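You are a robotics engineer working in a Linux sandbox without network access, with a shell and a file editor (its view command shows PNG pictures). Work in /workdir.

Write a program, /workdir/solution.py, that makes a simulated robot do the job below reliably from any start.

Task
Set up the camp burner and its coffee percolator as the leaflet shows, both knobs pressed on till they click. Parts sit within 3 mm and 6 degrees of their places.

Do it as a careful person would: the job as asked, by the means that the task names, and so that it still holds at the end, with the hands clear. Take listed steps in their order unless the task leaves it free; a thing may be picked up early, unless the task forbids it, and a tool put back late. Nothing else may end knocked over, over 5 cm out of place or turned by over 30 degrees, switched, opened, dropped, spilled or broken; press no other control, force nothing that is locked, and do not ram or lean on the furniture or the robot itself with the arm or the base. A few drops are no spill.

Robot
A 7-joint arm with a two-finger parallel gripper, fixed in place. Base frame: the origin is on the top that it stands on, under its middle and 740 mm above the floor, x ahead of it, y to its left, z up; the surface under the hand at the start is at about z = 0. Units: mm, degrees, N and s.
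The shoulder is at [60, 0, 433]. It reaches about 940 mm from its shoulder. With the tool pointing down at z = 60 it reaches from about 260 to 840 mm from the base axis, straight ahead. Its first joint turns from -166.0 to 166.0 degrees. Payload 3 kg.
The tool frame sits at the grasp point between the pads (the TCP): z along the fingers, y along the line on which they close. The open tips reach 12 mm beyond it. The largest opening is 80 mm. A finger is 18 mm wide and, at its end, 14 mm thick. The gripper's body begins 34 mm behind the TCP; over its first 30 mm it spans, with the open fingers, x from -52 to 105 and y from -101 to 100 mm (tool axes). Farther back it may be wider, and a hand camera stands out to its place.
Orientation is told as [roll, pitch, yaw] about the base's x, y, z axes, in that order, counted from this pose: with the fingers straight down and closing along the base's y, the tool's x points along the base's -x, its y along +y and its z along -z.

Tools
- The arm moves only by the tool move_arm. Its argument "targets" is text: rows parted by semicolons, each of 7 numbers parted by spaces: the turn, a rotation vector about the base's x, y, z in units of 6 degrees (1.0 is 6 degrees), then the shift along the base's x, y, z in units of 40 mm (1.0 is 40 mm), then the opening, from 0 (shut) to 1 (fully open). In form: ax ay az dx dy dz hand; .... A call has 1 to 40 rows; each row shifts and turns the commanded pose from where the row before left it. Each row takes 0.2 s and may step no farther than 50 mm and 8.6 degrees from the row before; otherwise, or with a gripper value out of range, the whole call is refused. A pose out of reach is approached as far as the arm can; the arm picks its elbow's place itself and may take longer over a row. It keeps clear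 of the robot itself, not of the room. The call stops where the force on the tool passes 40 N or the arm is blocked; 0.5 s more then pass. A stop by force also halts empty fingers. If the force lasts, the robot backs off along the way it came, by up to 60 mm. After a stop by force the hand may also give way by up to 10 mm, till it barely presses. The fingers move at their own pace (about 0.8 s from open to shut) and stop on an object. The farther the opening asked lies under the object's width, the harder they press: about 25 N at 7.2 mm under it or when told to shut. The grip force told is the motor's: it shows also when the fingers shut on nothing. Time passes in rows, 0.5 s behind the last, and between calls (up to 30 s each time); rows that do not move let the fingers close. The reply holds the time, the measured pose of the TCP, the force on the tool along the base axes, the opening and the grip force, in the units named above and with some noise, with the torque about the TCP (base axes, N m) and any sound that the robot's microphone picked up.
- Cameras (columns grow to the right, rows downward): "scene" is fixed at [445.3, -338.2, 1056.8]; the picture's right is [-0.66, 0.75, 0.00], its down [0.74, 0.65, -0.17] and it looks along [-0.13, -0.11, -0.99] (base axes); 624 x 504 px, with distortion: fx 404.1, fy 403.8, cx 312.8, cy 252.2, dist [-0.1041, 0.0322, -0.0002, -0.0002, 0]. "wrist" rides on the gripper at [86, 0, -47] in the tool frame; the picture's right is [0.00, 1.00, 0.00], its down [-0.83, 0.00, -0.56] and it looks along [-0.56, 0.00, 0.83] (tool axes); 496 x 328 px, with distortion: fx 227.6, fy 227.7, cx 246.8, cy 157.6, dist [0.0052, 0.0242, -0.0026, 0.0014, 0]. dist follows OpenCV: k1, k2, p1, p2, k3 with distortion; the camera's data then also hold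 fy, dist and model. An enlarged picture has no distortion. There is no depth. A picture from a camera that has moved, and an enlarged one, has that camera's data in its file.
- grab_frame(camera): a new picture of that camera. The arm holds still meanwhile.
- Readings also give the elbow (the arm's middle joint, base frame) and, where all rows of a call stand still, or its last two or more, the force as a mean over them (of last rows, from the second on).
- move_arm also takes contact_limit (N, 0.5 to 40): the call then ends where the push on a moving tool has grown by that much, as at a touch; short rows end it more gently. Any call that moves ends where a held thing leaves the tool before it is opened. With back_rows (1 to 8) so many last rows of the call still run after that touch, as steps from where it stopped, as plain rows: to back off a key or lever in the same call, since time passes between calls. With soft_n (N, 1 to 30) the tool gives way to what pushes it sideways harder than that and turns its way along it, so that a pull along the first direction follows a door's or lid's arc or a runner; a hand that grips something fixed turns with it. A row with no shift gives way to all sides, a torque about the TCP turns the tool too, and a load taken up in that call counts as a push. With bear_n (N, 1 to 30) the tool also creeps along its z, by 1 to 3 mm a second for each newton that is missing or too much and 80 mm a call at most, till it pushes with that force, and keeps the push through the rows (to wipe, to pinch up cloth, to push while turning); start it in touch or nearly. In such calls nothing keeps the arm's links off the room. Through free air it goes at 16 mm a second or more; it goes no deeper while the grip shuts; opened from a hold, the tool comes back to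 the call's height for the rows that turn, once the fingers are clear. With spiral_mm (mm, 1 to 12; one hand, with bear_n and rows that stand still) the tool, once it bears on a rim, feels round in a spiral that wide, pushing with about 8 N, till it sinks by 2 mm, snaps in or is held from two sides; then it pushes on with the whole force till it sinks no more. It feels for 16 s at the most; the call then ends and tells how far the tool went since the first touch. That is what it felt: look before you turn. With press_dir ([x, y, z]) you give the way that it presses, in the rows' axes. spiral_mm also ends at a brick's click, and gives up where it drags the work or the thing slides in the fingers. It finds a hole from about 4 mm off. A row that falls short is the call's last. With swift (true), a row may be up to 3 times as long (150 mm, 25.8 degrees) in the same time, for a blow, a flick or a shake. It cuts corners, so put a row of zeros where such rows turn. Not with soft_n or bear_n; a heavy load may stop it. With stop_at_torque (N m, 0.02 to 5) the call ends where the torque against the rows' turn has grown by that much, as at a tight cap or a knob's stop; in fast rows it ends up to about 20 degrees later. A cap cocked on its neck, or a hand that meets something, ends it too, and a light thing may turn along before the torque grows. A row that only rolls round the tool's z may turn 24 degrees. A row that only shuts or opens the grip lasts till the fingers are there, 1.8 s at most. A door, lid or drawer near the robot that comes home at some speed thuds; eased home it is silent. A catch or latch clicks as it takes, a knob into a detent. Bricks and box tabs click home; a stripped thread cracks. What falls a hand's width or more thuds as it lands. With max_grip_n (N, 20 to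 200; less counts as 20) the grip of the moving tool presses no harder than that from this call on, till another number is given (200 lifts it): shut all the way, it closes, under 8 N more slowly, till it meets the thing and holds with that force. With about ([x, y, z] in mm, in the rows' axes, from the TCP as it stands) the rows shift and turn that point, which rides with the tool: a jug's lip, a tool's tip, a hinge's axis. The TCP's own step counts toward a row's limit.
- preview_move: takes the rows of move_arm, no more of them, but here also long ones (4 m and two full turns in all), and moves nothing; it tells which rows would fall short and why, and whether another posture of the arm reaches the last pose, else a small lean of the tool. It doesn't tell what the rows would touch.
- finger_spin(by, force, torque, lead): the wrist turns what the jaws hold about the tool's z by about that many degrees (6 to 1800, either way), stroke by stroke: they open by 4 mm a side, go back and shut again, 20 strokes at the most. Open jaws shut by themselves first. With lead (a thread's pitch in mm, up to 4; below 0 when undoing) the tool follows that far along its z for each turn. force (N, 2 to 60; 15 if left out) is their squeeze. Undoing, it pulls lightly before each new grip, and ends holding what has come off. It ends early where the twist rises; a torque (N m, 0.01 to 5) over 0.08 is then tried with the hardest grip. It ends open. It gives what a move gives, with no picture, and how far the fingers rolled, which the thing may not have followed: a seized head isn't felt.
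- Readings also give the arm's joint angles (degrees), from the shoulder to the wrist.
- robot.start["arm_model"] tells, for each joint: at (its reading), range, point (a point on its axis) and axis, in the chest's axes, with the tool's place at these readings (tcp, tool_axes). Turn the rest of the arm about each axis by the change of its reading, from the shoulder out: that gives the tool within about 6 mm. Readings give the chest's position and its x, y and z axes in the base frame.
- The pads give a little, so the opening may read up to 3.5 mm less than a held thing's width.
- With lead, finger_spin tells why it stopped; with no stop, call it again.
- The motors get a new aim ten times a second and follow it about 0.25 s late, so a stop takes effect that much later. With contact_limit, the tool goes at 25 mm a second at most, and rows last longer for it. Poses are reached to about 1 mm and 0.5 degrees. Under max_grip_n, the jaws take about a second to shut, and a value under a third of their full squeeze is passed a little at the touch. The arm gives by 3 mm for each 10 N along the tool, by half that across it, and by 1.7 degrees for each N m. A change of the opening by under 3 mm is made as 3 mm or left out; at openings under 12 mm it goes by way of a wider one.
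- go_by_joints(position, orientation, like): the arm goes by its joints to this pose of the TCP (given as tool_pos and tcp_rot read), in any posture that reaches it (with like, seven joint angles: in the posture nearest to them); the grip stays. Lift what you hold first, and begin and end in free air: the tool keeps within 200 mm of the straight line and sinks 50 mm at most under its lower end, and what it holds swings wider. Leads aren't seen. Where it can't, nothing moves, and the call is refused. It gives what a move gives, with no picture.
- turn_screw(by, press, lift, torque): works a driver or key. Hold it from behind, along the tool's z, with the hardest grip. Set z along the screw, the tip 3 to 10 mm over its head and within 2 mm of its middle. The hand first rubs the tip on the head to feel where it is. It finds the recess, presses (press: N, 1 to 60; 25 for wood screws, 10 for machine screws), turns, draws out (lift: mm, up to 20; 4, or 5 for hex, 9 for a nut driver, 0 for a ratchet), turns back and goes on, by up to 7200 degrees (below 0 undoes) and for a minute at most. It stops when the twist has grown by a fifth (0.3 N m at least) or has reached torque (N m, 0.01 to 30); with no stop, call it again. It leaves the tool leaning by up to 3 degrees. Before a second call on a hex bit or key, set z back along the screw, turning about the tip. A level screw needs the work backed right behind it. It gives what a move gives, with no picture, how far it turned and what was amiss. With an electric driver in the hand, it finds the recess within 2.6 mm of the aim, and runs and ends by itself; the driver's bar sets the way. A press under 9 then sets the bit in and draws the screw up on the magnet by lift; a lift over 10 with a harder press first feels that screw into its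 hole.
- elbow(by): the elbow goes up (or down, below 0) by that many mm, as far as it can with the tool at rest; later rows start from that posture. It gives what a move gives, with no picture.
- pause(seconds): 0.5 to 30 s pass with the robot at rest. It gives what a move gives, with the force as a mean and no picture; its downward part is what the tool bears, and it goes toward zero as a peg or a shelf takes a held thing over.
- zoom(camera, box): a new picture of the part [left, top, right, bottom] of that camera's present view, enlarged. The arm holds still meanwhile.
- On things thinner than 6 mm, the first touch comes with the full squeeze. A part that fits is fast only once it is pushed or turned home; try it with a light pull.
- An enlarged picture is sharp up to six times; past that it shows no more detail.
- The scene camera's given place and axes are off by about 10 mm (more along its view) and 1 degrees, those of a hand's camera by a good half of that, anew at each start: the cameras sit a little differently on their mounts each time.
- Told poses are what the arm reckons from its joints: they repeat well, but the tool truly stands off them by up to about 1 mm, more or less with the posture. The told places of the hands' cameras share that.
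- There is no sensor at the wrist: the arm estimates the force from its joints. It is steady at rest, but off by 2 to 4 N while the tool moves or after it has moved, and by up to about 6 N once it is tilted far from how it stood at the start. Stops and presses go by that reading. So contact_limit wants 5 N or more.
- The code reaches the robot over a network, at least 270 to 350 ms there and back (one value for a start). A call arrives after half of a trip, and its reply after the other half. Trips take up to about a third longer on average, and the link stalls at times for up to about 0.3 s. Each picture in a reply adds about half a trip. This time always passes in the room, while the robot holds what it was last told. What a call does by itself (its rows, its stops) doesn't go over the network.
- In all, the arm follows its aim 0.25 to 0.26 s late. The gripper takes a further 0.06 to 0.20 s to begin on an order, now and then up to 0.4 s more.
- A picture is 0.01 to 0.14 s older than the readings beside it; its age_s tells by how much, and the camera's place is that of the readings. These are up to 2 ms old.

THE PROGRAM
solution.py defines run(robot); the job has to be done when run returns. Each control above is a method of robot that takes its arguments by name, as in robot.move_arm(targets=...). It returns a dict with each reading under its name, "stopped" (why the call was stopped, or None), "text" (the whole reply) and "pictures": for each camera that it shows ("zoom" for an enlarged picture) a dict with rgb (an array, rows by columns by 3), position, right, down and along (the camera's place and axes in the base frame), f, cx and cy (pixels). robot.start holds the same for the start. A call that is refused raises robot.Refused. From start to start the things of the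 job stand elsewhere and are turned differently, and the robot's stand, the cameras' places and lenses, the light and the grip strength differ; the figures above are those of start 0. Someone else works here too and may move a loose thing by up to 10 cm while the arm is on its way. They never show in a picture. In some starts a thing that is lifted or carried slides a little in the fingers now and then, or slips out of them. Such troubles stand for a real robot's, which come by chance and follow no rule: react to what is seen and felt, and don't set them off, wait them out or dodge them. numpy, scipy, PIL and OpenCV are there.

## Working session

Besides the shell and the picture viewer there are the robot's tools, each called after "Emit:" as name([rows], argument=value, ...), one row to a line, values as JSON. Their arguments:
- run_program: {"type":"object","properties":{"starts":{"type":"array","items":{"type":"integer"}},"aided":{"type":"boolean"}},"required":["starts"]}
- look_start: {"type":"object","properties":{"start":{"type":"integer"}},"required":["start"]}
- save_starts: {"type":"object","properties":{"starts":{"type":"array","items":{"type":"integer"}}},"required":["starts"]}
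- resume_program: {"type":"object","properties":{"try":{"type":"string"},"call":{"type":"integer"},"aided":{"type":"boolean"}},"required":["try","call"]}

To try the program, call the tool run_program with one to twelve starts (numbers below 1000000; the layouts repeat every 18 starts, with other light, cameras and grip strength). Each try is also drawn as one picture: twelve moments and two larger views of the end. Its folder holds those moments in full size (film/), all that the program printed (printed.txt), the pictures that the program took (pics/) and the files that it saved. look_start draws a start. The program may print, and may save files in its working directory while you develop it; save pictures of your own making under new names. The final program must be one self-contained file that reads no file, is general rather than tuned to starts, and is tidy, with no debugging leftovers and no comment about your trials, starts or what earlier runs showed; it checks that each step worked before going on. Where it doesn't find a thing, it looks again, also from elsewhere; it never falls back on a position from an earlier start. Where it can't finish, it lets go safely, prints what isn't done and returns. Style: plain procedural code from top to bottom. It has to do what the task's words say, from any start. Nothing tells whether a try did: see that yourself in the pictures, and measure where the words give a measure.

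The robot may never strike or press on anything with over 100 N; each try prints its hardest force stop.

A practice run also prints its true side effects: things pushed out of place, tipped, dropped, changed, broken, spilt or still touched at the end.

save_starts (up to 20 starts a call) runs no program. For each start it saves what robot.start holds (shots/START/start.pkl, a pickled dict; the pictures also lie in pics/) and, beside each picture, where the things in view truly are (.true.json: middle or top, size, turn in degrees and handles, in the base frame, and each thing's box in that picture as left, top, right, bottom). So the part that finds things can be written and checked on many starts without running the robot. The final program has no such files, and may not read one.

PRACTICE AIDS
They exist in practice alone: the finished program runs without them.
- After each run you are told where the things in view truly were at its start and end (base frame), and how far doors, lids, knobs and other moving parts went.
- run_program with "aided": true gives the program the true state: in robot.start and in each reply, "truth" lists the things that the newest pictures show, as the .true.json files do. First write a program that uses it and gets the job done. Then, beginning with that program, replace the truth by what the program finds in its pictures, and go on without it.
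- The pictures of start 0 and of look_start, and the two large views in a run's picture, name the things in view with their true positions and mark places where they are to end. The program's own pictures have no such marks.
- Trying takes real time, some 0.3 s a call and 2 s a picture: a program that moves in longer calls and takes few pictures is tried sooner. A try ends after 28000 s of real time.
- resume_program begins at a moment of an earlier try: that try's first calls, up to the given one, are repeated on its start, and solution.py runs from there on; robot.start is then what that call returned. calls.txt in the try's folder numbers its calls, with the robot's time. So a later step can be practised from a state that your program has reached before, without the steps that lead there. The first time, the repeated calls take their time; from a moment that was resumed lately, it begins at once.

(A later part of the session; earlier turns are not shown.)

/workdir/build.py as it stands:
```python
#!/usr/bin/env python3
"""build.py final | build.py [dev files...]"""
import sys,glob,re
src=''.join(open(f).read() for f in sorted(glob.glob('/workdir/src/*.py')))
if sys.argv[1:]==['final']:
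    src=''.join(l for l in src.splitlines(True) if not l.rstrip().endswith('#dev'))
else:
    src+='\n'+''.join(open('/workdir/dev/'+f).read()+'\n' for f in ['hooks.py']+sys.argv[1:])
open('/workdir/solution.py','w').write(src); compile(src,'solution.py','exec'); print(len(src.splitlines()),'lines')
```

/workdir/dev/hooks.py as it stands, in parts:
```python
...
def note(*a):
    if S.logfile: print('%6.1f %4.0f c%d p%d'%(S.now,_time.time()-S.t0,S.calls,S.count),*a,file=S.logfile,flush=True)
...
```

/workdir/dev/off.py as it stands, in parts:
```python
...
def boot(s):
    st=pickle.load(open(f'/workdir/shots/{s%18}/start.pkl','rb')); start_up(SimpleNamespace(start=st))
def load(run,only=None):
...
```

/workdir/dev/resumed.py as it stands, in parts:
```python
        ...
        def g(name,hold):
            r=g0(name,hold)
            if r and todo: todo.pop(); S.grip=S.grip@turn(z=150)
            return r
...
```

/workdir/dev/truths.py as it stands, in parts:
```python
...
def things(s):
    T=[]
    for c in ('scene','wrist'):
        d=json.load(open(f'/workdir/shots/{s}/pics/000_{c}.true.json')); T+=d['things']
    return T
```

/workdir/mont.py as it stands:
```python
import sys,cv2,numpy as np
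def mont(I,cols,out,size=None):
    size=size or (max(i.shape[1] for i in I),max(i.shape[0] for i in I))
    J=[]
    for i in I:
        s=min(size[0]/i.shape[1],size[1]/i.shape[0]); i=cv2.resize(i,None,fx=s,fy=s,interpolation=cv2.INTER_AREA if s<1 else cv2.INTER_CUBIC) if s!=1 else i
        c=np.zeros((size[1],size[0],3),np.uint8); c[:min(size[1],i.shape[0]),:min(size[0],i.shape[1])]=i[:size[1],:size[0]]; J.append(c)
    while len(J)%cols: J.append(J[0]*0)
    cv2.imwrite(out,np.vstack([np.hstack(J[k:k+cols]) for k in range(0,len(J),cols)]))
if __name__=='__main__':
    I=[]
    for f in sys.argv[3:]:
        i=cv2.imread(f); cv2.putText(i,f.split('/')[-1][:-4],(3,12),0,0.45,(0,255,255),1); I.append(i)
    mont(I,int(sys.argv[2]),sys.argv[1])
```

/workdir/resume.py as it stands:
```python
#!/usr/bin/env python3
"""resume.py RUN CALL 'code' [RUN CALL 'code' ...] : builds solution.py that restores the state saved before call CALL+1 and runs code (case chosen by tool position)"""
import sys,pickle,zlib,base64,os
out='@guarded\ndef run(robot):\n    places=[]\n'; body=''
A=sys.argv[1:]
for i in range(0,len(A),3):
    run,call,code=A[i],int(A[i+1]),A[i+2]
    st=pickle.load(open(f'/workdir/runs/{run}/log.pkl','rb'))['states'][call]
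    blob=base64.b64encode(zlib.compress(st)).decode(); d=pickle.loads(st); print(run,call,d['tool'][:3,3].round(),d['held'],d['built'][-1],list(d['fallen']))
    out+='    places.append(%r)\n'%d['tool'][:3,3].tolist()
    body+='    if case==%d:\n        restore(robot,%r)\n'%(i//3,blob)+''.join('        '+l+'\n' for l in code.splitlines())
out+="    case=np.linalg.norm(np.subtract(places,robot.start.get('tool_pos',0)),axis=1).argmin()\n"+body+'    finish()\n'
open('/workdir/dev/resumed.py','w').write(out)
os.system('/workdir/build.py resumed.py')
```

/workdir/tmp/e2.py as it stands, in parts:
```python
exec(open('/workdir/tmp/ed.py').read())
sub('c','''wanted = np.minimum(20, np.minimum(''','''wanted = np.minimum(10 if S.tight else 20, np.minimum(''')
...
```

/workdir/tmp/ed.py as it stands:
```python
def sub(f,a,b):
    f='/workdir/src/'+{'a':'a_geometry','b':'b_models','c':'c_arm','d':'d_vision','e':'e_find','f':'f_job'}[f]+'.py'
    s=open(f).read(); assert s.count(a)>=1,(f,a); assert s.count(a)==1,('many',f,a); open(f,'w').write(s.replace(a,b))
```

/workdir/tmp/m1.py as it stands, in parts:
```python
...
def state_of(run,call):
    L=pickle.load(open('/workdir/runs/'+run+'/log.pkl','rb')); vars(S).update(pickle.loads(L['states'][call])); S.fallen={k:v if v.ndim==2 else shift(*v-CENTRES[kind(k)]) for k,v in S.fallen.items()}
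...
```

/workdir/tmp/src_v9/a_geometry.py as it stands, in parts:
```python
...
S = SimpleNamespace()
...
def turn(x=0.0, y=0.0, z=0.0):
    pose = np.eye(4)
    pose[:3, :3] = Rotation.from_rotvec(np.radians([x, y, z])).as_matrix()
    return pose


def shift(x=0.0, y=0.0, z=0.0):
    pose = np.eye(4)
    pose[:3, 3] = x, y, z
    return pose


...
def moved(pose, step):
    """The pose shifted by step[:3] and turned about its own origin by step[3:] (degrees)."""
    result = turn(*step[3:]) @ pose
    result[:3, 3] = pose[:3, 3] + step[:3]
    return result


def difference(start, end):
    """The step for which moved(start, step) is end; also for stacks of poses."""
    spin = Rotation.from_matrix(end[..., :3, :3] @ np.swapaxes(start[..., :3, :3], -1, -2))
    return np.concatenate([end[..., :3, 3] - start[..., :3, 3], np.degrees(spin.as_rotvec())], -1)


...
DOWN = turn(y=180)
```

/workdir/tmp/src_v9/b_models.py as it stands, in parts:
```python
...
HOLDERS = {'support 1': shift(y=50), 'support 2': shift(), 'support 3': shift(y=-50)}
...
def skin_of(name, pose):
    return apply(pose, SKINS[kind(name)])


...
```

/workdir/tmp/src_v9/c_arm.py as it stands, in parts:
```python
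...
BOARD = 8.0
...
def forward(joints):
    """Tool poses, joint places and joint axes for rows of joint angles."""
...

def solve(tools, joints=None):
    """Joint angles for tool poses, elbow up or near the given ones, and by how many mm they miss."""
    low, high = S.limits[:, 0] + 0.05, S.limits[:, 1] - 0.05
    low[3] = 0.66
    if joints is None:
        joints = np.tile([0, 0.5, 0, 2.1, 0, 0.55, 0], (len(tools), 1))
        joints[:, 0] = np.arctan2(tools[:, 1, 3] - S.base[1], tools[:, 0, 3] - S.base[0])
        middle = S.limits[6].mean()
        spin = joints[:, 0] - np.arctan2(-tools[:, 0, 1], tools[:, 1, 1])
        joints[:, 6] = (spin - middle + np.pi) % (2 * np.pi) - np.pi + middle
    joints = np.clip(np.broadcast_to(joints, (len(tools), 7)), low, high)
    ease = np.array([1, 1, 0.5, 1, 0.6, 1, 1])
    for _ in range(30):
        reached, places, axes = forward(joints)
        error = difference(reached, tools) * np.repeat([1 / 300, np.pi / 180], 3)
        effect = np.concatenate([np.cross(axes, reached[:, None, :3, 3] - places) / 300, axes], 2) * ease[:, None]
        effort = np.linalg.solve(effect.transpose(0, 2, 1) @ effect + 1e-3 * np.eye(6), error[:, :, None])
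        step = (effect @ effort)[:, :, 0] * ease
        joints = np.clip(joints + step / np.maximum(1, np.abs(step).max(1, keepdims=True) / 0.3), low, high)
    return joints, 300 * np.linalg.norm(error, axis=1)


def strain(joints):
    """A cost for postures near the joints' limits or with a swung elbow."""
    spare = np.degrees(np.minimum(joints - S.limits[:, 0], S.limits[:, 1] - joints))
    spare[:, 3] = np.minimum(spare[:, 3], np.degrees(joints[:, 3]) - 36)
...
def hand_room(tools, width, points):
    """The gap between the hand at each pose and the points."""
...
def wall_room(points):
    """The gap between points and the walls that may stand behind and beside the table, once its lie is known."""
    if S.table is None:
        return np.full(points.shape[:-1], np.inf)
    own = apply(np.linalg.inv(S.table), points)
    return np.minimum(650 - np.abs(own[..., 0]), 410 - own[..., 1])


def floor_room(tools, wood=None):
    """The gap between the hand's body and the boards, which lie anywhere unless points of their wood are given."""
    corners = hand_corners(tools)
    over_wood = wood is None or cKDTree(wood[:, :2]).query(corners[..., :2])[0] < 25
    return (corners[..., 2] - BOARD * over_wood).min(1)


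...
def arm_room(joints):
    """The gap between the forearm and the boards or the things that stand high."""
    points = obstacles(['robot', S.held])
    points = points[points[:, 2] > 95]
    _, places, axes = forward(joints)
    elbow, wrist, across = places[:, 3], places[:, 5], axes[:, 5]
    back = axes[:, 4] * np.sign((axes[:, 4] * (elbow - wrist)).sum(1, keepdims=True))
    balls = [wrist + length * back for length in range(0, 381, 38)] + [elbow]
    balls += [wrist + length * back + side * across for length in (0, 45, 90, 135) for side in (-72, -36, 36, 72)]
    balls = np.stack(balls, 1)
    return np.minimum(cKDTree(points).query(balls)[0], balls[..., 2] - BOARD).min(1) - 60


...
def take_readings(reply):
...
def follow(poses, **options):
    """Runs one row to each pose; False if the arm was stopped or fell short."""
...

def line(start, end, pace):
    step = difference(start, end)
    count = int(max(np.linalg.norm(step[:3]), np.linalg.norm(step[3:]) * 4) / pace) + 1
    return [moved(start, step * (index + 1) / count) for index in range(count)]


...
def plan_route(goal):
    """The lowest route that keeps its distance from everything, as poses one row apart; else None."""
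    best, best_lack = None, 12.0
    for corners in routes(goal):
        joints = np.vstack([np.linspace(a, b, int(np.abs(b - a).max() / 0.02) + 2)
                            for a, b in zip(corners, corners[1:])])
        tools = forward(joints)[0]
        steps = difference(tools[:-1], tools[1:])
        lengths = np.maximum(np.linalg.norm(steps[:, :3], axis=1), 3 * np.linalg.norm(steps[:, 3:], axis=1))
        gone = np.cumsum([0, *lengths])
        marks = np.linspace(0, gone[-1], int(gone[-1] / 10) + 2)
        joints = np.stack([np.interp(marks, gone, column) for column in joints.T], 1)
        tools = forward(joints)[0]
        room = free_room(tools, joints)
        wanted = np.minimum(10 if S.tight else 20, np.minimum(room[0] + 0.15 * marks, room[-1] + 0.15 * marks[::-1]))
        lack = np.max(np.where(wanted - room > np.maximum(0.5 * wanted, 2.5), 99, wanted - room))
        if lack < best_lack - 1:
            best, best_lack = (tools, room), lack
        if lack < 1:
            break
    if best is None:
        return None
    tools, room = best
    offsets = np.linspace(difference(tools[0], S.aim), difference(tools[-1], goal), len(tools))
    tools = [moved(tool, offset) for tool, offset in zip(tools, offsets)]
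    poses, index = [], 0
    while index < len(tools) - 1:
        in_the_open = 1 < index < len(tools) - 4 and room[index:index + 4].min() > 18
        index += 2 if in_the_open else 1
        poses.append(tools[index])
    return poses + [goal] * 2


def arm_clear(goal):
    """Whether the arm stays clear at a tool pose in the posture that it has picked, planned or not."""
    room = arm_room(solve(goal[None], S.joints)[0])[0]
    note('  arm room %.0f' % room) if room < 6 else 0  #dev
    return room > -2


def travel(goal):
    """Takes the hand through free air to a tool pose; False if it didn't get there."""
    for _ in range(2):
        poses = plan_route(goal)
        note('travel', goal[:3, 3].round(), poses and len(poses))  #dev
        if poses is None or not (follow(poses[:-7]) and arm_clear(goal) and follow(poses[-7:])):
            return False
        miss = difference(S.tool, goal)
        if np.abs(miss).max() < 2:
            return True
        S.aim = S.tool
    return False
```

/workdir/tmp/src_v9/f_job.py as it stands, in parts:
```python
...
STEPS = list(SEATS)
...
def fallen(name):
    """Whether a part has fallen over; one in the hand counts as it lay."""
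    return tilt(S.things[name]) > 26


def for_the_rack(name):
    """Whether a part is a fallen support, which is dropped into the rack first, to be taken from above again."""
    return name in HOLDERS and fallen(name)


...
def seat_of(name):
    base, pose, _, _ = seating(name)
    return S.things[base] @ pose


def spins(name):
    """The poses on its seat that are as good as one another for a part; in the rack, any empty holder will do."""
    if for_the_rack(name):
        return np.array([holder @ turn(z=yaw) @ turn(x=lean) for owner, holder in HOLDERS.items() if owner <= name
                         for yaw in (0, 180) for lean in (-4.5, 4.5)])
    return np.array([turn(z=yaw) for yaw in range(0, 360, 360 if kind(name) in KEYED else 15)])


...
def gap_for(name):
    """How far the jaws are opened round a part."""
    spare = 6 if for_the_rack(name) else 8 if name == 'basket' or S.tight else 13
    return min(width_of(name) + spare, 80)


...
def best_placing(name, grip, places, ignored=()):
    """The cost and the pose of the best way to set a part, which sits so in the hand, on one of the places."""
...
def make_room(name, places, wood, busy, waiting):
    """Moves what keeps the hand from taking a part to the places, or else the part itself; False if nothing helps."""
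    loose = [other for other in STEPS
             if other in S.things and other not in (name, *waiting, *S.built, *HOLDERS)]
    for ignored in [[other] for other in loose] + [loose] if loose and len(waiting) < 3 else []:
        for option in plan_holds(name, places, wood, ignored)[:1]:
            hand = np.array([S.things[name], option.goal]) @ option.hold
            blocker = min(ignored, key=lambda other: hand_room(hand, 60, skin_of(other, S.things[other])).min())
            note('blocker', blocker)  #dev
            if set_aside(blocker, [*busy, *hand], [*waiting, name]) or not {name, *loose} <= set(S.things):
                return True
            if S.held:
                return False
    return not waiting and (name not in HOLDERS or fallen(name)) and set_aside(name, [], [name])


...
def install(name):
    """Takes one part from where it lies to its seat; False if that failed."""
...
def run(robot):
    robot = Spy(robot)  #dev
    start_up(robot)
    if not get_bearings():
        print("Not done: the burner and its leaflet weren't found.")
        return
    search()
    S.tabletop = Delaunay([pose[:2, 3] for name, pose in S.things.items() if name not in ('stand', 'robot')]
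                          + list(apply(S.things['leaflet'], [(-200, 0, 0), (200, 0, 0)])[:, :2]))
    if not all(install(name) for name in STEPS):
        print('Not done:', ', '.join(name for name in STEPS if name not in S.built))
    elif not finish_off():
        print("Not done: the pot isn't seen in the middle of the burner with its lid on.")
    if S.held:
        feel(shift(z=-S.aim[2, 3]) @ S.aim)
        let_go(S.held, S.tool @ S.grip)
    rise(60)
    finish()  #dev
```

```bash
cd /workdir && cp -r src tmp/src_v9b && cat > tmp/e1.py <<'E'
exec(open('/workdir/tmp/ed.py').read())
sub('c','''def solve(tools, joints=None):''','''def joint_steps(joints, tools, ease):
    """The least steps of the joints, weighed by their ease, toward tool poses, and how many mm away those are."""
    reached, places, axes = forward(joints)
    error = difference(reached, tools) * np.repeat([1 / 300, np.pi / 180], 3)
    effect = np.concatenate([np.cross(axes, reached[:, None, :3, 3] - places) / 300, axes], 2) * ease[:, None]
    effort = np.linalg.solve(effect.transpose(0, 2, 1) @ effect + 1e-3 * np.eye(6), error[:, :, None])
    return (effect @ effort)[:, :, 0] * ease, 300 * np.linalg.norm(error, axis=1)


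def solve(tools, joints=None):''')
sub('c','''    ease = np.array([1, 1, 0.5, 1, 0.6, 1, 1])
    for _ in range(30):
        reached, places, axes = forward(joints)
        error = difference(reached, tools) * np.repeat([1 / 300, np.pi / 180], 3)
        effect = np.concatenate([np.cross(axes, reached[:, None, :3, 3] - places) / 300, axes], 2) * ease[:, None]
        effort = np.linalg.solve(effect.transpose(0, 2, 1) @ effect + 1e-3 * np.eye(6), error[:, :, None])
        step = (effect @ effort)[:, :, 0] * ease
        joints = np.clip(joints + step / np.maximum(1, np.abs(step).max(1, keepdims=True) / 0.3), low, high)
    return joints, 300 * np.linalg.norm(error, axis=1)
''','''    for _ in range(30):
        step, miss = joint_steps(joints, tools, np.array([1, 1, 0.5, 1, 0.6, 1, 1]))
        joints = np.clip(joints + step / np.maximum(1, np.abs(step).max(1, keepdims=True) / 0.3), low, high)
    return joints, miss


def own_postures(tools):
    """The postures that the arm picks itself on a way through tool poses: it moves its joints as little as it can."""
    postures = [S.joints[None]]
    for tool in np.repeat(tools, 2, 0):
        postures.append(np.clip(postures[-1] + joint_steps(postures[-1], tool, np.ones(7))[0], *S.limits.T))
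    return np.vstack(postures[2::2])
''')
sub('c','''    """The gap between the forearm and the boards or the things that stand high."""''','''    """The gap between the forearm and the boards, the walls or the things that stand high."""''')
sub('c','''    return np.minimum(cKDTree(points).query(balls)[0], balls[..., 2] - BOARD).min(1) - 60''',
'''    return np.min([cKDTree(points).query(balls)[0], balls[..., 2] - BOARD, wall_room(balls)], (0, 2)) - 60''')
sub('c','''def line(start, end, pace):''','''def swing(pose, posture):
    """Goes by the joints to a tool pose nearby, in the given posture; False if the arm couldn't."""
    angles = Rotation.from_matrix((pose @ DOWN.T)[:3, :3]).as_euler('xyz', degrees=True)
    try:
        reply = S.robot.go_by_joints(position=pose[:3, 3].tolist(), orientation=angles.tolist(),
                                     like=np.degrees(posture).tolist())
    except S.robot.Refused:
        return False
    S.aim = pose
    return take_readings(reply) and S.aim is pose


def line(start, end, pace):''')
sub('c','''    """The lowest route that keeps its distance from everything, as poses one row apart; else None."""''','''    """The lowest route that keeps its distance from everything, as poses and postures one row apart; else None."""''')
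sub('c','best, best_lack = (tools, room), lack','best, best_lack = (tools, joints, room), lack')
sub('c','''    tools, room = best
''','''    tools, joints, room = best
''')
sub('c','''    tools = [moved(tool, offset) for tool, offset in zip(tools, offsets)]
    poses, index = [], 0
''','''    tools = np.array([moved(tool, offset) for tool, offset in zip(tools, offsets)])
    rows, index = [], 0
''')
sub('c','''        poses.append(tools[index])
    return poses + [goal] * 2
''','''        rows.append(index)
    rows += [index] * 2
    return tools[rows], joints[rows]
''')
sub('c','''    """Takes the hand through free air to a tool pose; False if it didn't get there."""
    for _ in range(2):
        poses = plan_route(goal)
        note('travel', goal[:3, 3].round(), poses and len(poses))  #dev
        if poses is None or not (follow(poses[:-7]) and arm_clear(goal) and follow(poses[-7:])):
            return False
        miss = difference(S.tool, goal)
        if np.abs(miss).max() < 2:
''','''    """Takes the hand through free air to a tool pose; False if it didn't get there.

    Where the arm would swing its elbow too near to something, it is led through the planned postures instead.
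    """
    for _ in range(2):
        route = plan_route(goal)
        note('travel', goal[:3, 3].round(), route and len(route[0]))  #dev
        if route is None:
            return False
        poses, postures = route
        if (arm_room(own_postures(poses)) > np.minimum(arm_room(postures) - 4, 12)).all():
            near, rest = follow(poses[:-7]), poses[-7:]
        else:
            note('BY JOINTS', arm_room(own_postures(poses)).min().round(), arm_room(postures).min().round())  #dev
            near, rest = all(map(swing, poses[::-3][::-1], postures[::-3][::-1])), [goal] * 5
        if not (near and arm_clear(goal) and follow(rest)):
            return False
        if np.abs(difference(S.tool, goal)).max() < 2:
''')
E
python3 tmp/e1.py; grep -n "DOWN =" src/*; grep -n "plan_route" src/* dev/*.py; sed -n 1,80p dev/hooks.py
```

```text
src/a_geometry.py:95:DOWN = turn(y=180)
src/c_arm.py:263:def plan_route(goal):
src/c_arm.py:310:        route = plan_route(goal)

import pickle,time as _time,base64,zlib
np.set_printoptions(suppress=True,linewidth=200)
S.held=None; S.built=[]; S.count=0; S.calls=0; S.truth={}; S.now=0; S.records=[]; S.states={}; S.logfile=None; S.t0=_time.time()
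NAMES={'camp burner':'burner','pot support':'support','coffee pot':'pot','coffee basket':'basket','pot lid':'lid','percolator leaflet':'leaflet'}
def note(*a):
    if S.logfile: print('%6.1f %4.0f c%d p%d'%(S.now,_time.time()-S.t0,S.calls,S.count),*a,file=S.logfile,flush=True)
def true_pose(t):
    n=NAMES.get(t['name'],t['name']); h=t['size'][2]
    T=shift(*t['centre'])@turn(z=t['yaw'])@shift(z=-h/2)
    return T@{'burner':shift(y=18),'pot':shift(x=-10.6),'support':shift(x=7.5),'leaflet':shift(y=-96)}.get(n,np.eye(4))
def learn(truth):
    S.fresh=truth or []
    for t in truth or []:
        n=NAMES.get(t['name'],t['name'])
        if n=='support':
            old=[k for k in S.truth if kind(k)==n and np.linalg.norm(np.subtract(S.truth[k]['centre'],t['centre']))<15]
            n=old[0] if old else 'support %d'%(1+sum(kind(k)==n for k in S.truth))
        if t.get('size'):
            if n in S.truth and kind(n)!=kind(S.held or '') and kind(n) not in map(kind,S.built[-1:]) and np.linalg.norm(np.subtract(S.truth[n]['centre'],t['centre']))>5: note('  TRUTH MOVED',n,S.truth[n]['centre'],'->',t['centre'],'tilt',t['tilt'])
            S.truth[n]=t
def error(name,pose):
    if name=='full rack': name='support'
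    T=[t for t in getattr(S,'fresh',[]) if NAMES.get(t['name'],t['name'])==kind(name)] or [t for k,t in S.truth.items() if kind(k)==kind(name)]
    if not T: return 'at %s tilt %.0f'%(pose[:3,3].round(),tilt(pose))
    c=apply(pose,({'pot':10.6,'support':-7.5,'burner':0}.get(kind(name),0),-18 if name=='burner' else 0,T[0]['size'][2]/2)); t=min(T,key=lambda t:np.linalg.norm(c-t['centre']))
    return 'err %s tilt %.0f/%d%s%s'%((c-t['centre']).round(1),tilt(pose),t['tilt'],' yaw %.0f'%((heading(pose)-t['yaw']+180)%360-180) if kind(name) in KEYED else '',' WRONG' if np.linalg.norm(c-t['centre'])>8 else '')
SKIP=('robot','records','states','logfile','t0')
def state(): return pickle.dumps({k:v for k,v in vars(S).items() if k not in SKIP})
class Spy:
    def __init__(s,robot):
        s.r=robot; s.start=robot.start; s.Refused=robot.Refused; learn(robot.start.get('truth')); S.logfile=open('log.txt','w')
    def __getattr__(s,name):
        def call(**k):
            S.states[S.calls]=state()
            r=getattr(s.r,name)(**k); S.now=r.get('time',S.now); S.calls+=1
            if r.get('pictures'):
                S.count+=1; learn(r.get('truth'))
                S.records.append(dict(number=S.count,camera=k.get('camera'),truth=r.get('truth'),width=S.width,held=S.held,grip=S.grip,things=dict(S.things),built=list(S.built),mount=S.mount,mount_error=S.mount_error,tool=S.tool))
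            if 'tool_pos' in r:
                text=r['text'].split(']]')[-1].replace('\n',' ').strip()
                text=text.replace('the force on the tool changed by as much as was asked; the commanded pose now lies on the','touch').replace('stopped in row','row')
                text=__import__('re').sub(r'stops so far: \d+, the hardest at \d+ N ?','',text).strip()
                if text and not r.get('pictures'): note('  <',name,r['tool_pos'],r['ft_force'],r['gripper_width'],text[:text.find('touch')+5] if 'touch' in text else text[:300])
            return r
        return call
def save(): pickle.dump(dict(records=S.records,states=S.states,truth=S.truth,things=S.things,mount_error=S.mount_error),open('log.pkl','wb'))
def finish():
    S.robot.grab_frame(camera='scene'); note('END')
def restore(robot,blob):
    vars(S).update(pickle.loads(zlib.decompress(base64.b64decode(blob)))); S.robot=Spy(robot); S.robot.start=dict(robot.start,pictures={'wrist':dict(rgb=np.zeros((328,496,3)),f=227.6,cx=246.8,cy=157.6)})
    for k,v in dict(sought=[],fallen={},refuted=[],pushed=[],tight=False,cast=np.ones(3)).items(): vars(S).setdefault(k,v)
    S.fallen={k:v if v.ndim==2 else shift(*v-CENTRES[kind(k)]) for k,v in S.fallen.items()}
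    if 'table' not in vars(S): S.table=shift(*S.middle)@turn(z=heading(S.things['leaflet']))
    if 'tool_pos' in robot.start: take_readings(robot.start); S.aim=S.tool
def guarded(f):
    def g(robot):
        try: f(robot)
        except BaseException:
            import traceback; note(traceback.format_exc()); raise
        finally: save()
    return g
run=guarded(run)
```

```bash
cd /workdir && ./build.py >/dev/null; cat dev/off.py | head -30; cat > tmp/q5.py <<'E'
exec(open('/workdir/tmp/m1.py').read())
import time
boot(0); low=[]; trig=[]; n=0; T=0
runs=sorted(glob.glob('/workdir/runs/064_start*')+glob.glob('/workdir/runs/061_start*')+glob.glob('/workdir/runs/053_start*')+glob.glob('/workdir/runs/047_start0'))[int(sys.argv[1])::4]
for run in runs:
    L=pickle.load(open(run+'/log.pkl','rb')); cs=sorted(L['states'])
    calls=[int(l.split()[2][1:]) for l in open(run+'/log.txt') if ' travel ' in l and 'None' not in l]
    for c in calls:
        if c+2 not in L['states']: continue
        d=pickle.loads(L['states'][c+2]); goal=d['tool']; vars(S).update(pickle.loads(L['states'][c])); S.aim=S.tool
        a=arm_room(d['joints'][None])[0]
        if a<6: low.append((os.path.basename(run),c,round(a)))
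        r=plan_route(goal); n+=1
        if r is None: trig.append((os.path.basename(run),c,'none')); continue
        t=time.time(); own=own_postures(r[0]); A,B=arm_room(own),arm_room(r[1]); T+=time.time()-t
        if not (A>np.minimum(B-4,12)).all(): trig.append((os.path.basename(run),c,S.held,round(A.min()),round(B.min()),round(a),round(np.degrees(np.abs(own[-1]-d['joints']).max()))))
print(n,T/n,'low',low); print('trig',*trig,sep='\n')
E
nproc; for i in 0 1 2 3; do OMP_NUM_THREADS=1 timeout 550 python3 tmp/q5.py $i > tmp/q5_$i.txt 2>&1 & done; wait; cat tmp/q5_?.txt | cut -c1-400
```

```text
import os; os.environ['OMP_NUM_THREADS']=os.environ['OPENBLAS_NUM_THREADS']='1'
import glob,json,pickle,sys
sys.path.insert(0,'/workdir')
from mont import mont
exec(''.join(open(f).read() for f in sorted(glob.glob('/workdir/src/*.py')))+open('/workdir/dev/hooks.py').read())
cv2.setNumThreads(1)
def boot(s):
    st=pickle.load(open(f'/workdir/shots/{s%18}/start.pkl','rb')); start_up(SimpleNamespace(start=st))
def load(run,only=None):
    run=run if '/' in run else '/workdir/runs/'+run
    boot(int(run.split('start')[-1])); L=pickle.load(open(run+'/log.pkl','rb')); S.truth=L['truth']; S.mount_error=L['mount_error']; S.final=L['things']
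    files=[f for f in sorted(glob.glob(run+'/pics/*.png'),key=lambda f:int(os.path.basename(f).split('_')[0])) if not os.path.basename(f).startswith('000')]; V=[]
    for f,r in zip(files,L['records']):
        if only is not None and r["number"] not in only: continue
        p=json.load(open(f[:-3]+'json')); p['rgb']=cv2.imread(f)[:,:,::-1]; S.mount=r['mount']; S.width=r['width']; S.held=r['held']; S.grip=r['grip']; S.count=r['number']
        v=make_view(p); v.on_hand=r['camera']=='wrist'; v.rec=r; v.wide=not f.endswith('zoom.png'); V.append(v)
    S.held=None; return V
def drawn(v,items,sc=1,text=''):
    im=cv2.resize(np.ascontiguousarray(v.rgb[:,:,::-1]),None,fx=sc,fy=sc,interpolation=cv2.INTER_CUBIC)
    for n,T in items:
        X,_=visible_edges(v,n,T,5/sc)
        for a in project(v,apply(T,X))[0]: cv2.circle(im,tuple(np.round((a*sc+(sc-1)/2)*16).astype(int)),14,(0,255,0),-1,cv2.LINE_AA,4)
    cv2.putText(im,text,(3,16),0,0.55,(255,0,255),2); return im
SURVEYS=sorted(glob.glob('/workdir/runs/01[23]_start*'),key=lambda r:int(r.split('start')[-1]))
2
616 0.04942226293799165 low [('047_start0', 655, -8), ('047_start0', 658, -46), ('047_start0', 662, -59), ('047_start0', 666, -45), ('064_start132', 367, -58), ('064_start132', 368, -32)]
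trig
('047_start0', 655, None, 4, 152, -8, 3)
('047_start0', 658, None, -41, 3, -46, 1)
('047_start0', 662, None, -50, -40, -59, 2)
('047_start0', 666, None, -52, -53, -45, 1)
('064_start132', 368, 'support 2', -46, -37, -32, 1)
401 0.0683786952287479 low []
trig
422 0.059171189629071134 low []
trig
('061_start114', 321, None, 8, 93, 8, 1)
('061_start114', 323, None, 10, 17, 11, 3)
385 0.06593690785494717 low []
trig
```

```bash
cd /workdir && cat > tmp/q6.py <<'E'
exec(open('/workdir/tmp/m1.py').read())
boot(132); state_of('064_start132',367); name='support 2'
cost,goal=best_placing(name,S.grip,[seat_of(name)]); g=shift(z=38)@goal@np.linalg.inv(S.grip); print(cost,g[:3,3].round())
p,j=plan_route(g); own=own_postures(p)
for a,b,c,x,y in list(zip(p,j,own,arm_room(j),arm_room(own)))[::3]: print(a[:3,3].round(),np.degrees(b).round(),np.degrees(c).round(),round(x),round(y))
E
python3 tmp/q6.py; python3 resume.py 064_start132 367 'print(seat("support 2")); print(install("support 2")); rise(60)'
```

```text
inf [ 307. -231.   84.]
[ 335. -216.  162.] [-33.  66.   1.  72. -18.  88. -15.] [-54. -64.   5. 174. -24.   3.  54.] 96 -64
[ 343. -226.  162.] [-35.  61.   2.  78. -15.  86. -25.] [-138.  -40.  110.  167.  -33.  -21.   82.] 119 66
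[ 346. -233.  142.] [-40.  57.   4.  87. -10.  80. -44.] [-155.  -44.  115.  161.  -52.  -33.   63.] 139 122
[ 347. -236.  130.] [-42.  54.   5.  93.  -6.  76. -57.] [-164.  -43.  120.  156.  -62.  -33.   48.] 151 158
[ 348. -237.  123.] [-45.  52.   5.  98.  -3.  72. -67.] [-164.  -45.  122.  152.  -70.  -33.   39.] 161 156
[ 348. -238.  116.] [-47.  49.   6. 102.  -1.  69. -77.] [-164.  -47.  124.  147.  -78.  -33.   31.] 171 152
[ 347. -239.  110.] [-49.  47.   7. 107.   3.  65. -88.] [-164.  -49.  126.  143.  -84.  -33.   23.] 183 149
[ 346. -239.  105.] [ -52.   44.    8.  113.    6.   62. -100.] [-164.  -51.  128.  138.  -91.  -33.   15.] 195 146
[ 338. -238.   96.] [ -57.   39.   10.  124.   12.   54. -124.] [-164.  -56.  131.  131. -102.  -33.    1.] 207 140
[ 324. -235.   89.] [ -62.   34.   12.  134.   19.   47. -146.] [-164.  -59.  133.  127. -105.  -33.  -15.] 213 113
[ 312. -232.   85.] [ -65.   31.   13.  140.   23.   42. -160.] [-164.  -60.  135.  124. -108.  -33.  -26.] 209 94
[ 307. -231.   84.] [ -66.   30.   13.  142.   24.   41. -165.] [-164.  -60.  136.  123. -108.  -33.  -30.] 202 86
2106 lines
064_start132 367 [ 502. -350.   50.] support 2 support 1 []
```

```bash
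cd /workdir && cat > tmp/q6.py <<'E'
exec(open('/workdir/tmp/m1.py').read())
boot(132); state_of('064_start132',367); name='support 2'; print(S.aim[:3,3].round()); S.aim=S.tool
goals=seat_of(name)@spins(name); tools=goals@np.linalg.inv(S.grip); up,m=solve(shift(z=38)@tools); j,m2=solve(tools,up)
near={*S.built,'rack'}
for t,a,b,c in zip(tools,j,m,m2): print(t[:3,3].round(),t[:3,2].round(2),np.degrees(a).round(),'miss',b.round(),c.round(),'arm',arm_room(a[None]).round(),'floor',floor_room(t[None]).round(),{k:round(float(hand_room(t[None],gap_for(name),skin_of(k,S.things[k]))[0]),1) for k in S.things if hand_room(t[None],gap_for(name),skin_of(k,S.things[k]))[0]<8})
E
python3 tmp/q6.py
```

```text
[ 331. -212.  156.]
[ 307. -231.   46.] [ 0.01  0.6  -0.8 ] [ -66.   37.   13.  139.   24.   37. -166.] miss 0.0 0.0 arm [176.] floor [13.] {'support 3': 0.0, 'rack': 7.8}
[ 307. -235.   44.] [ 0.01  0.72 -0.69] [ -68.   41.   12.  133.   22.   48. -166.] miss 0.0 0.0 arm [169.] floor [-7.] {'support 3': 0.0, 'rack': 0.0}
[ 308. -209.   46.] [-0.01 -0.6  -0.8 ] [ 41.  69. -44. 161. -10. -30. 116.] miss 0.0 0.0 arm [-3.] floor [13.] {}
[ 308. -205.   44.] [-0.01 -0.72 -0.69] [ 51.  73. -40. 161.   4. -23. 116.] miss 1.0 0.0 arm [-57.] floor [-7.] {}
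[ 307. -281.   46.] [ 0.01  0.6  -0.8 ] [ -68.   39.   11.  132.   19.   42. -165.] miss 0.0 0.0 arm [182.] floor [13.] {'support 3': 0.0}
[ 307. -285.   44.] [ 0.01  0.72 -0.69] [ -70.   44.   10.  125.   19.   54. -165.] miss 0.0 0.0 arm [168.] floor [-7.] {'support 3': 0.0}
[ 308. -259.   46.] [-0.01 -0.6  -0.8 ] [ 29.  69. -43. 158.  -6. -30. 103.] miss 7.0 20.0 arm [14.] floor [13.] {'lid knob': 6.5}
[ 308. -255.   44.] [-0.01 -0.72 -0.69] [ 43.  79. -44. 157.  -3. -29. 116.] miss 0.0 0.0 arm [-16.] floor [-7.] {'burner': 4.0, 'lid knob': 3.4}
```

```bash
cd /workdir && cat > tmp/e2.py <<'E'
exec(open('/workdir/tmp/ed.py').read())
sub('f','''        return np.array([holder @ turn(z=yaw) @ turn(x=lean) for owner, holder in HOLDERS.items() if owner <= name
                         for yaw in (0, 180) for lean in (-4.5, 4.5)])''','''        return np.array([HOLDERS[owner] @ turn(z=yaw) @ turn(x=lean) for owner in HOLDERS if owner in (name, *S.built)
                         for yaw in (0, 180) for lean in (-4.5, 4.5)])''')
sub('f','''    loose = [other for other in STEPS
             if other in S.things and other not in (name, *waiting, *S.built, *HOLDERS)]
''','''    others = [other for other in STEPS if other in S.things and other not in (name, *waiting, *S.built)]
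    loose = [other for other in others if other not in HOLDERS]
    racked = [other for other in others if other in HOLDERS and not fallen(other)]
    if racked and for_the_rack(name):
        return install(racked[0])
''')
sub('f','''    if not all(install(name) for name in STEPS):''','''    if not all(name in S.built or install(name) for name in STEPS):''')
E
python3 tmp/e2.py; ./lg 064_start132 400 900 | cut -c1-150 | head -40
```

```text
403 c177 p60 < move_arm [315.4, -267.6, 113.3] [-.1, -.6, -.2] .0 row 4: the held thing left the tool
403 c177 p60 put down support 2 [309. -270. 8.] 1.549668107935536 lean 0 low 8
403 c177 p60 LOST support 2
403 c177 p60 LOSE support 2 [300. -267. 35.]
503 c192 p67 located support 2 .82 [272. -301. 8.] at [300. -303. 11.] tilt 90
572 c205 p75 PUSH support 2 [-.5 .9 0] [267. -287. 27.] True
601 c212 p75 LOSE support 2 [252. -267. 11.]
696 c227 p82 located support 2 .81 [254. -270. 7.] at [282. -273. 11.] tilt 90
742 c234 p86 hold support 2 cost 21.1 (0, 180, 0) of 8 lean 90
769 c244 p87 put down support 2 [416. -325. 2.] 18.89096822020082 lean 90 low -0
790 c251 p87 LOSE support 2 [425. -348. 35.]
888 c266 p94 located support 2 .75 [434. -350. 6.] at [417. -327. 3.] tilt 90
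```

```bash
cd /workdir && python3 resume.py 064_start132 192 'p,j=plan_route(shift(0,-30,30)@S.tool@turn(z=40)); t=S.now; print(all(map(swing,p[::-3][::-1],j[::-3][::-1])),len(p),S.now-t,np.degrees(S.joints-j[-1]).round(1),difference(S.tool,p[-1]).round(1))
print(all(n in S.built or install(n) for n in STEPS[:6]), S.built); rise(60)'
```

```text
2110 lines
064_start132 192 [ 289. -271.  192.] None support 1 []
```

Emit:
resume_program(try="064_start132", call=192)

```text
start 132: the program ran to its end; ended at 1402 s after 268 calls; force stops 0; side effects: none; picture: runs/065_start132/film.png
truly, at the start (base frame, mm): camp burner middle [454.0, -203.0, 24.0], turned 0.0 degrees; burner head middle [223.0, -310.0, 23.0], turned 0.0 degrees; burner cap middle [156.0, -205.0, 16.0], turned -4.0 degrees; pot support middle [300.0, -320.0, 35.0], turned 0.0 degrees; pot support middle [300.0, -270.0, 35.0], turned 0.0 degrees; pot support middle [300.0, -220.0, 35.0], turned 0.0 degrees; coffee pot middle [666.0, -134.0, 68.0], turned 28.0 degrees; pump stem middle [220.0, -59.0, 64.0], turned -84.0 degrees; coffee basket middle [801.0, -204.0, 27.0], turned -2.0 degrees; spreader plate middle [824.0, -335.0, 14.0], turned -78.0 degrees; pot lid middle [602.0, -303.0, 19.0], turned -88.0 degrees; gas knob middle [369.0, -352.0, 12.0], turned 105.0 degrees; lid knob middle [342.0, -169.0, 21.0], turned -106.0 degrees; percolator leaflet middle [381.0, 90.0, 133.0], turned 5.0 degrees; burner board middle [243.0, -220.0, 12.0], turned 0.0 degrees; coffee pot board middle [709.0, -206.0, 4.0], turned -2.0 degrees
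truly, at the end (base frame, mm): camp burner middle [454.0, -203.0, 24.0], turned 0.0 degrees; burner head middle [454.0, -185.0, 48.0], turned 165.0 degrees; burner cap middle [455.0, -185.0, 63.0], turned -4.0 degrees; pot support middle [491.0, -207.0, 61.0], turned -30.0 degrees; pot support middle [416.0, -207.0, 61.0], turned -150.0 degrees; pot support middle [454.0, -141.0, 61.0], turned 89.0 degrees; coffee pot middle [666.0, -134.0, 68.0], turned 28.0 degrees; pump stem middle [220.0, -58.0, 64.0], turned -84.0 degrees; coffee basket middle [801.0, -204.0, 27.0], turned -2.0 degrees; spreader plate middle [824.0, -335.0, 14.0], turned -78.0 degrees; pot lid middle [602.0, -303.0, 19.0], turned -88.0 degrees; gas knob middle [454.0, -275.0, 34.0], turned -51.0 degrees; lid knob middle [341.0, -169.0, 21.0], turned -107.0 degrees; burner board middle [242.0, -220.0, 12.0], turned 0.0 degrees; percolator leaflet middle [381.0, 90.0, 133.0], turned 5.0 degrees; coffee pot board middle [709.0, -206.0, 4.0], turned -2.0 degrees
True 11 6.300000000000011 [ 19.3   0.  -19.5  -0.   -1.3   0.    1. ] [ 0.   0.2  0.5 -0.1 -0.2  0. ]
True ['burner', 'gas knob', 'burner head', 'burner cap', 'support 1', 'support 3', 'support 2']
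```

```bash
cd /workdir && ./lg 065_start132 | cut -c1-140 | grep -v "touch" | tail -32; ./build.py; rm -rf tmp/src_v10; cp -r src tmp/src_v10
```

```text
580 c236 p83 PUSH support 2 [-.5 .9 0] [267. -287. 27.] True
608 c243 p83 LOSE support 2 [252. -267. 11.]
694 c258 p90 located support 2 .84 [254. -270. 7.] at [282. -273. 11.] tilt 90
738 c266 p94 hold support 2 cost 21.5 (0, 180, 0) of 13 lean 90
763 c276 p95 put down support 2 [386. -290. 2.] 19.250722143853263 lean 90 low -0
783 c283 p95 LOSE support 2 [380. -318. 35.]
882 c298 p102 located support 2 .84 [388. -320. 7.] at [386. -292. 3.] tilt 90
927 c308 p108 PUSH support 2 [.7 -.7 0] [390. -328. 19.] True
958 c315 p108 LOSE support 2 [417. -348. 3.]
1042 c330 p115 located support 2 .77 [414. -346. 7.] at [412. -317. 3.] tilt 90
1075 c334 p117 hold support 2 cost 7.8 (48, 0, 1) of 1 lean 5
1103 c347 p119 in hand support 2 q .53 .80 [.1 .3 .2 -.1 .1 .1] [-4.6 .3 2.5 -.7 -6.8 .7] at [308. -317. 51.] tilt 5
1110 c351 p119 sunk [-.3 .5 7.2 .3 -.1 .1] [-.3 -.7 .7] 14.6 False
1121 c358 p120 sunk [0 .5 7.7 .1 .1 .2] [-.2 .4 .9] 14.6 False
1132 c365 p121 sunk [-.7 0 5.7 0 .3 .3] [.4 .1 .8] 14.6 False
1143 c372 p122 sunk [.7 .5 7.8 -.2 .4 0] [1. -.6 .1] 14.6 False
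1154 c379 p123 sunk [.2 .4 7.9 .2 .5 -.1] [.2 .4 -.3] 14.6 False
1156 c380 p123 put down support 2 [412. -318. 7.] inf lean 91 low 5
1178 c387 p123 LOSE support 2 [406. -346. 35.]
1266 c402 p130 located support 2 .85 [414. -344. 6.] at [412. -316. 3.] tilt 90
1301 c406 p132 hold support 2 cost 7.8 (48, 0, 1) of 1 lean 5
1316 c414 p133 down [1.8 .1 .8 .2 -.1 -.2]
1335 c423 p134 sunk [.3 .5 7.4 -.2 -.5 .3] [-.2 .4 .8] 14.6 False
1339 c426 p135 in hand support 2 q .48 .88 [.1 -.3 0 -.1 0 .1] [2.2 -.2 -1.3 -.6 2.3 .6] at [307. -318. 53.] tilt 5
1346 c430 p135 sunk [-.3 -.4 -2.6 0 0 -.1] [-1.4 1. .7] 14.6 False
2099 lines
```

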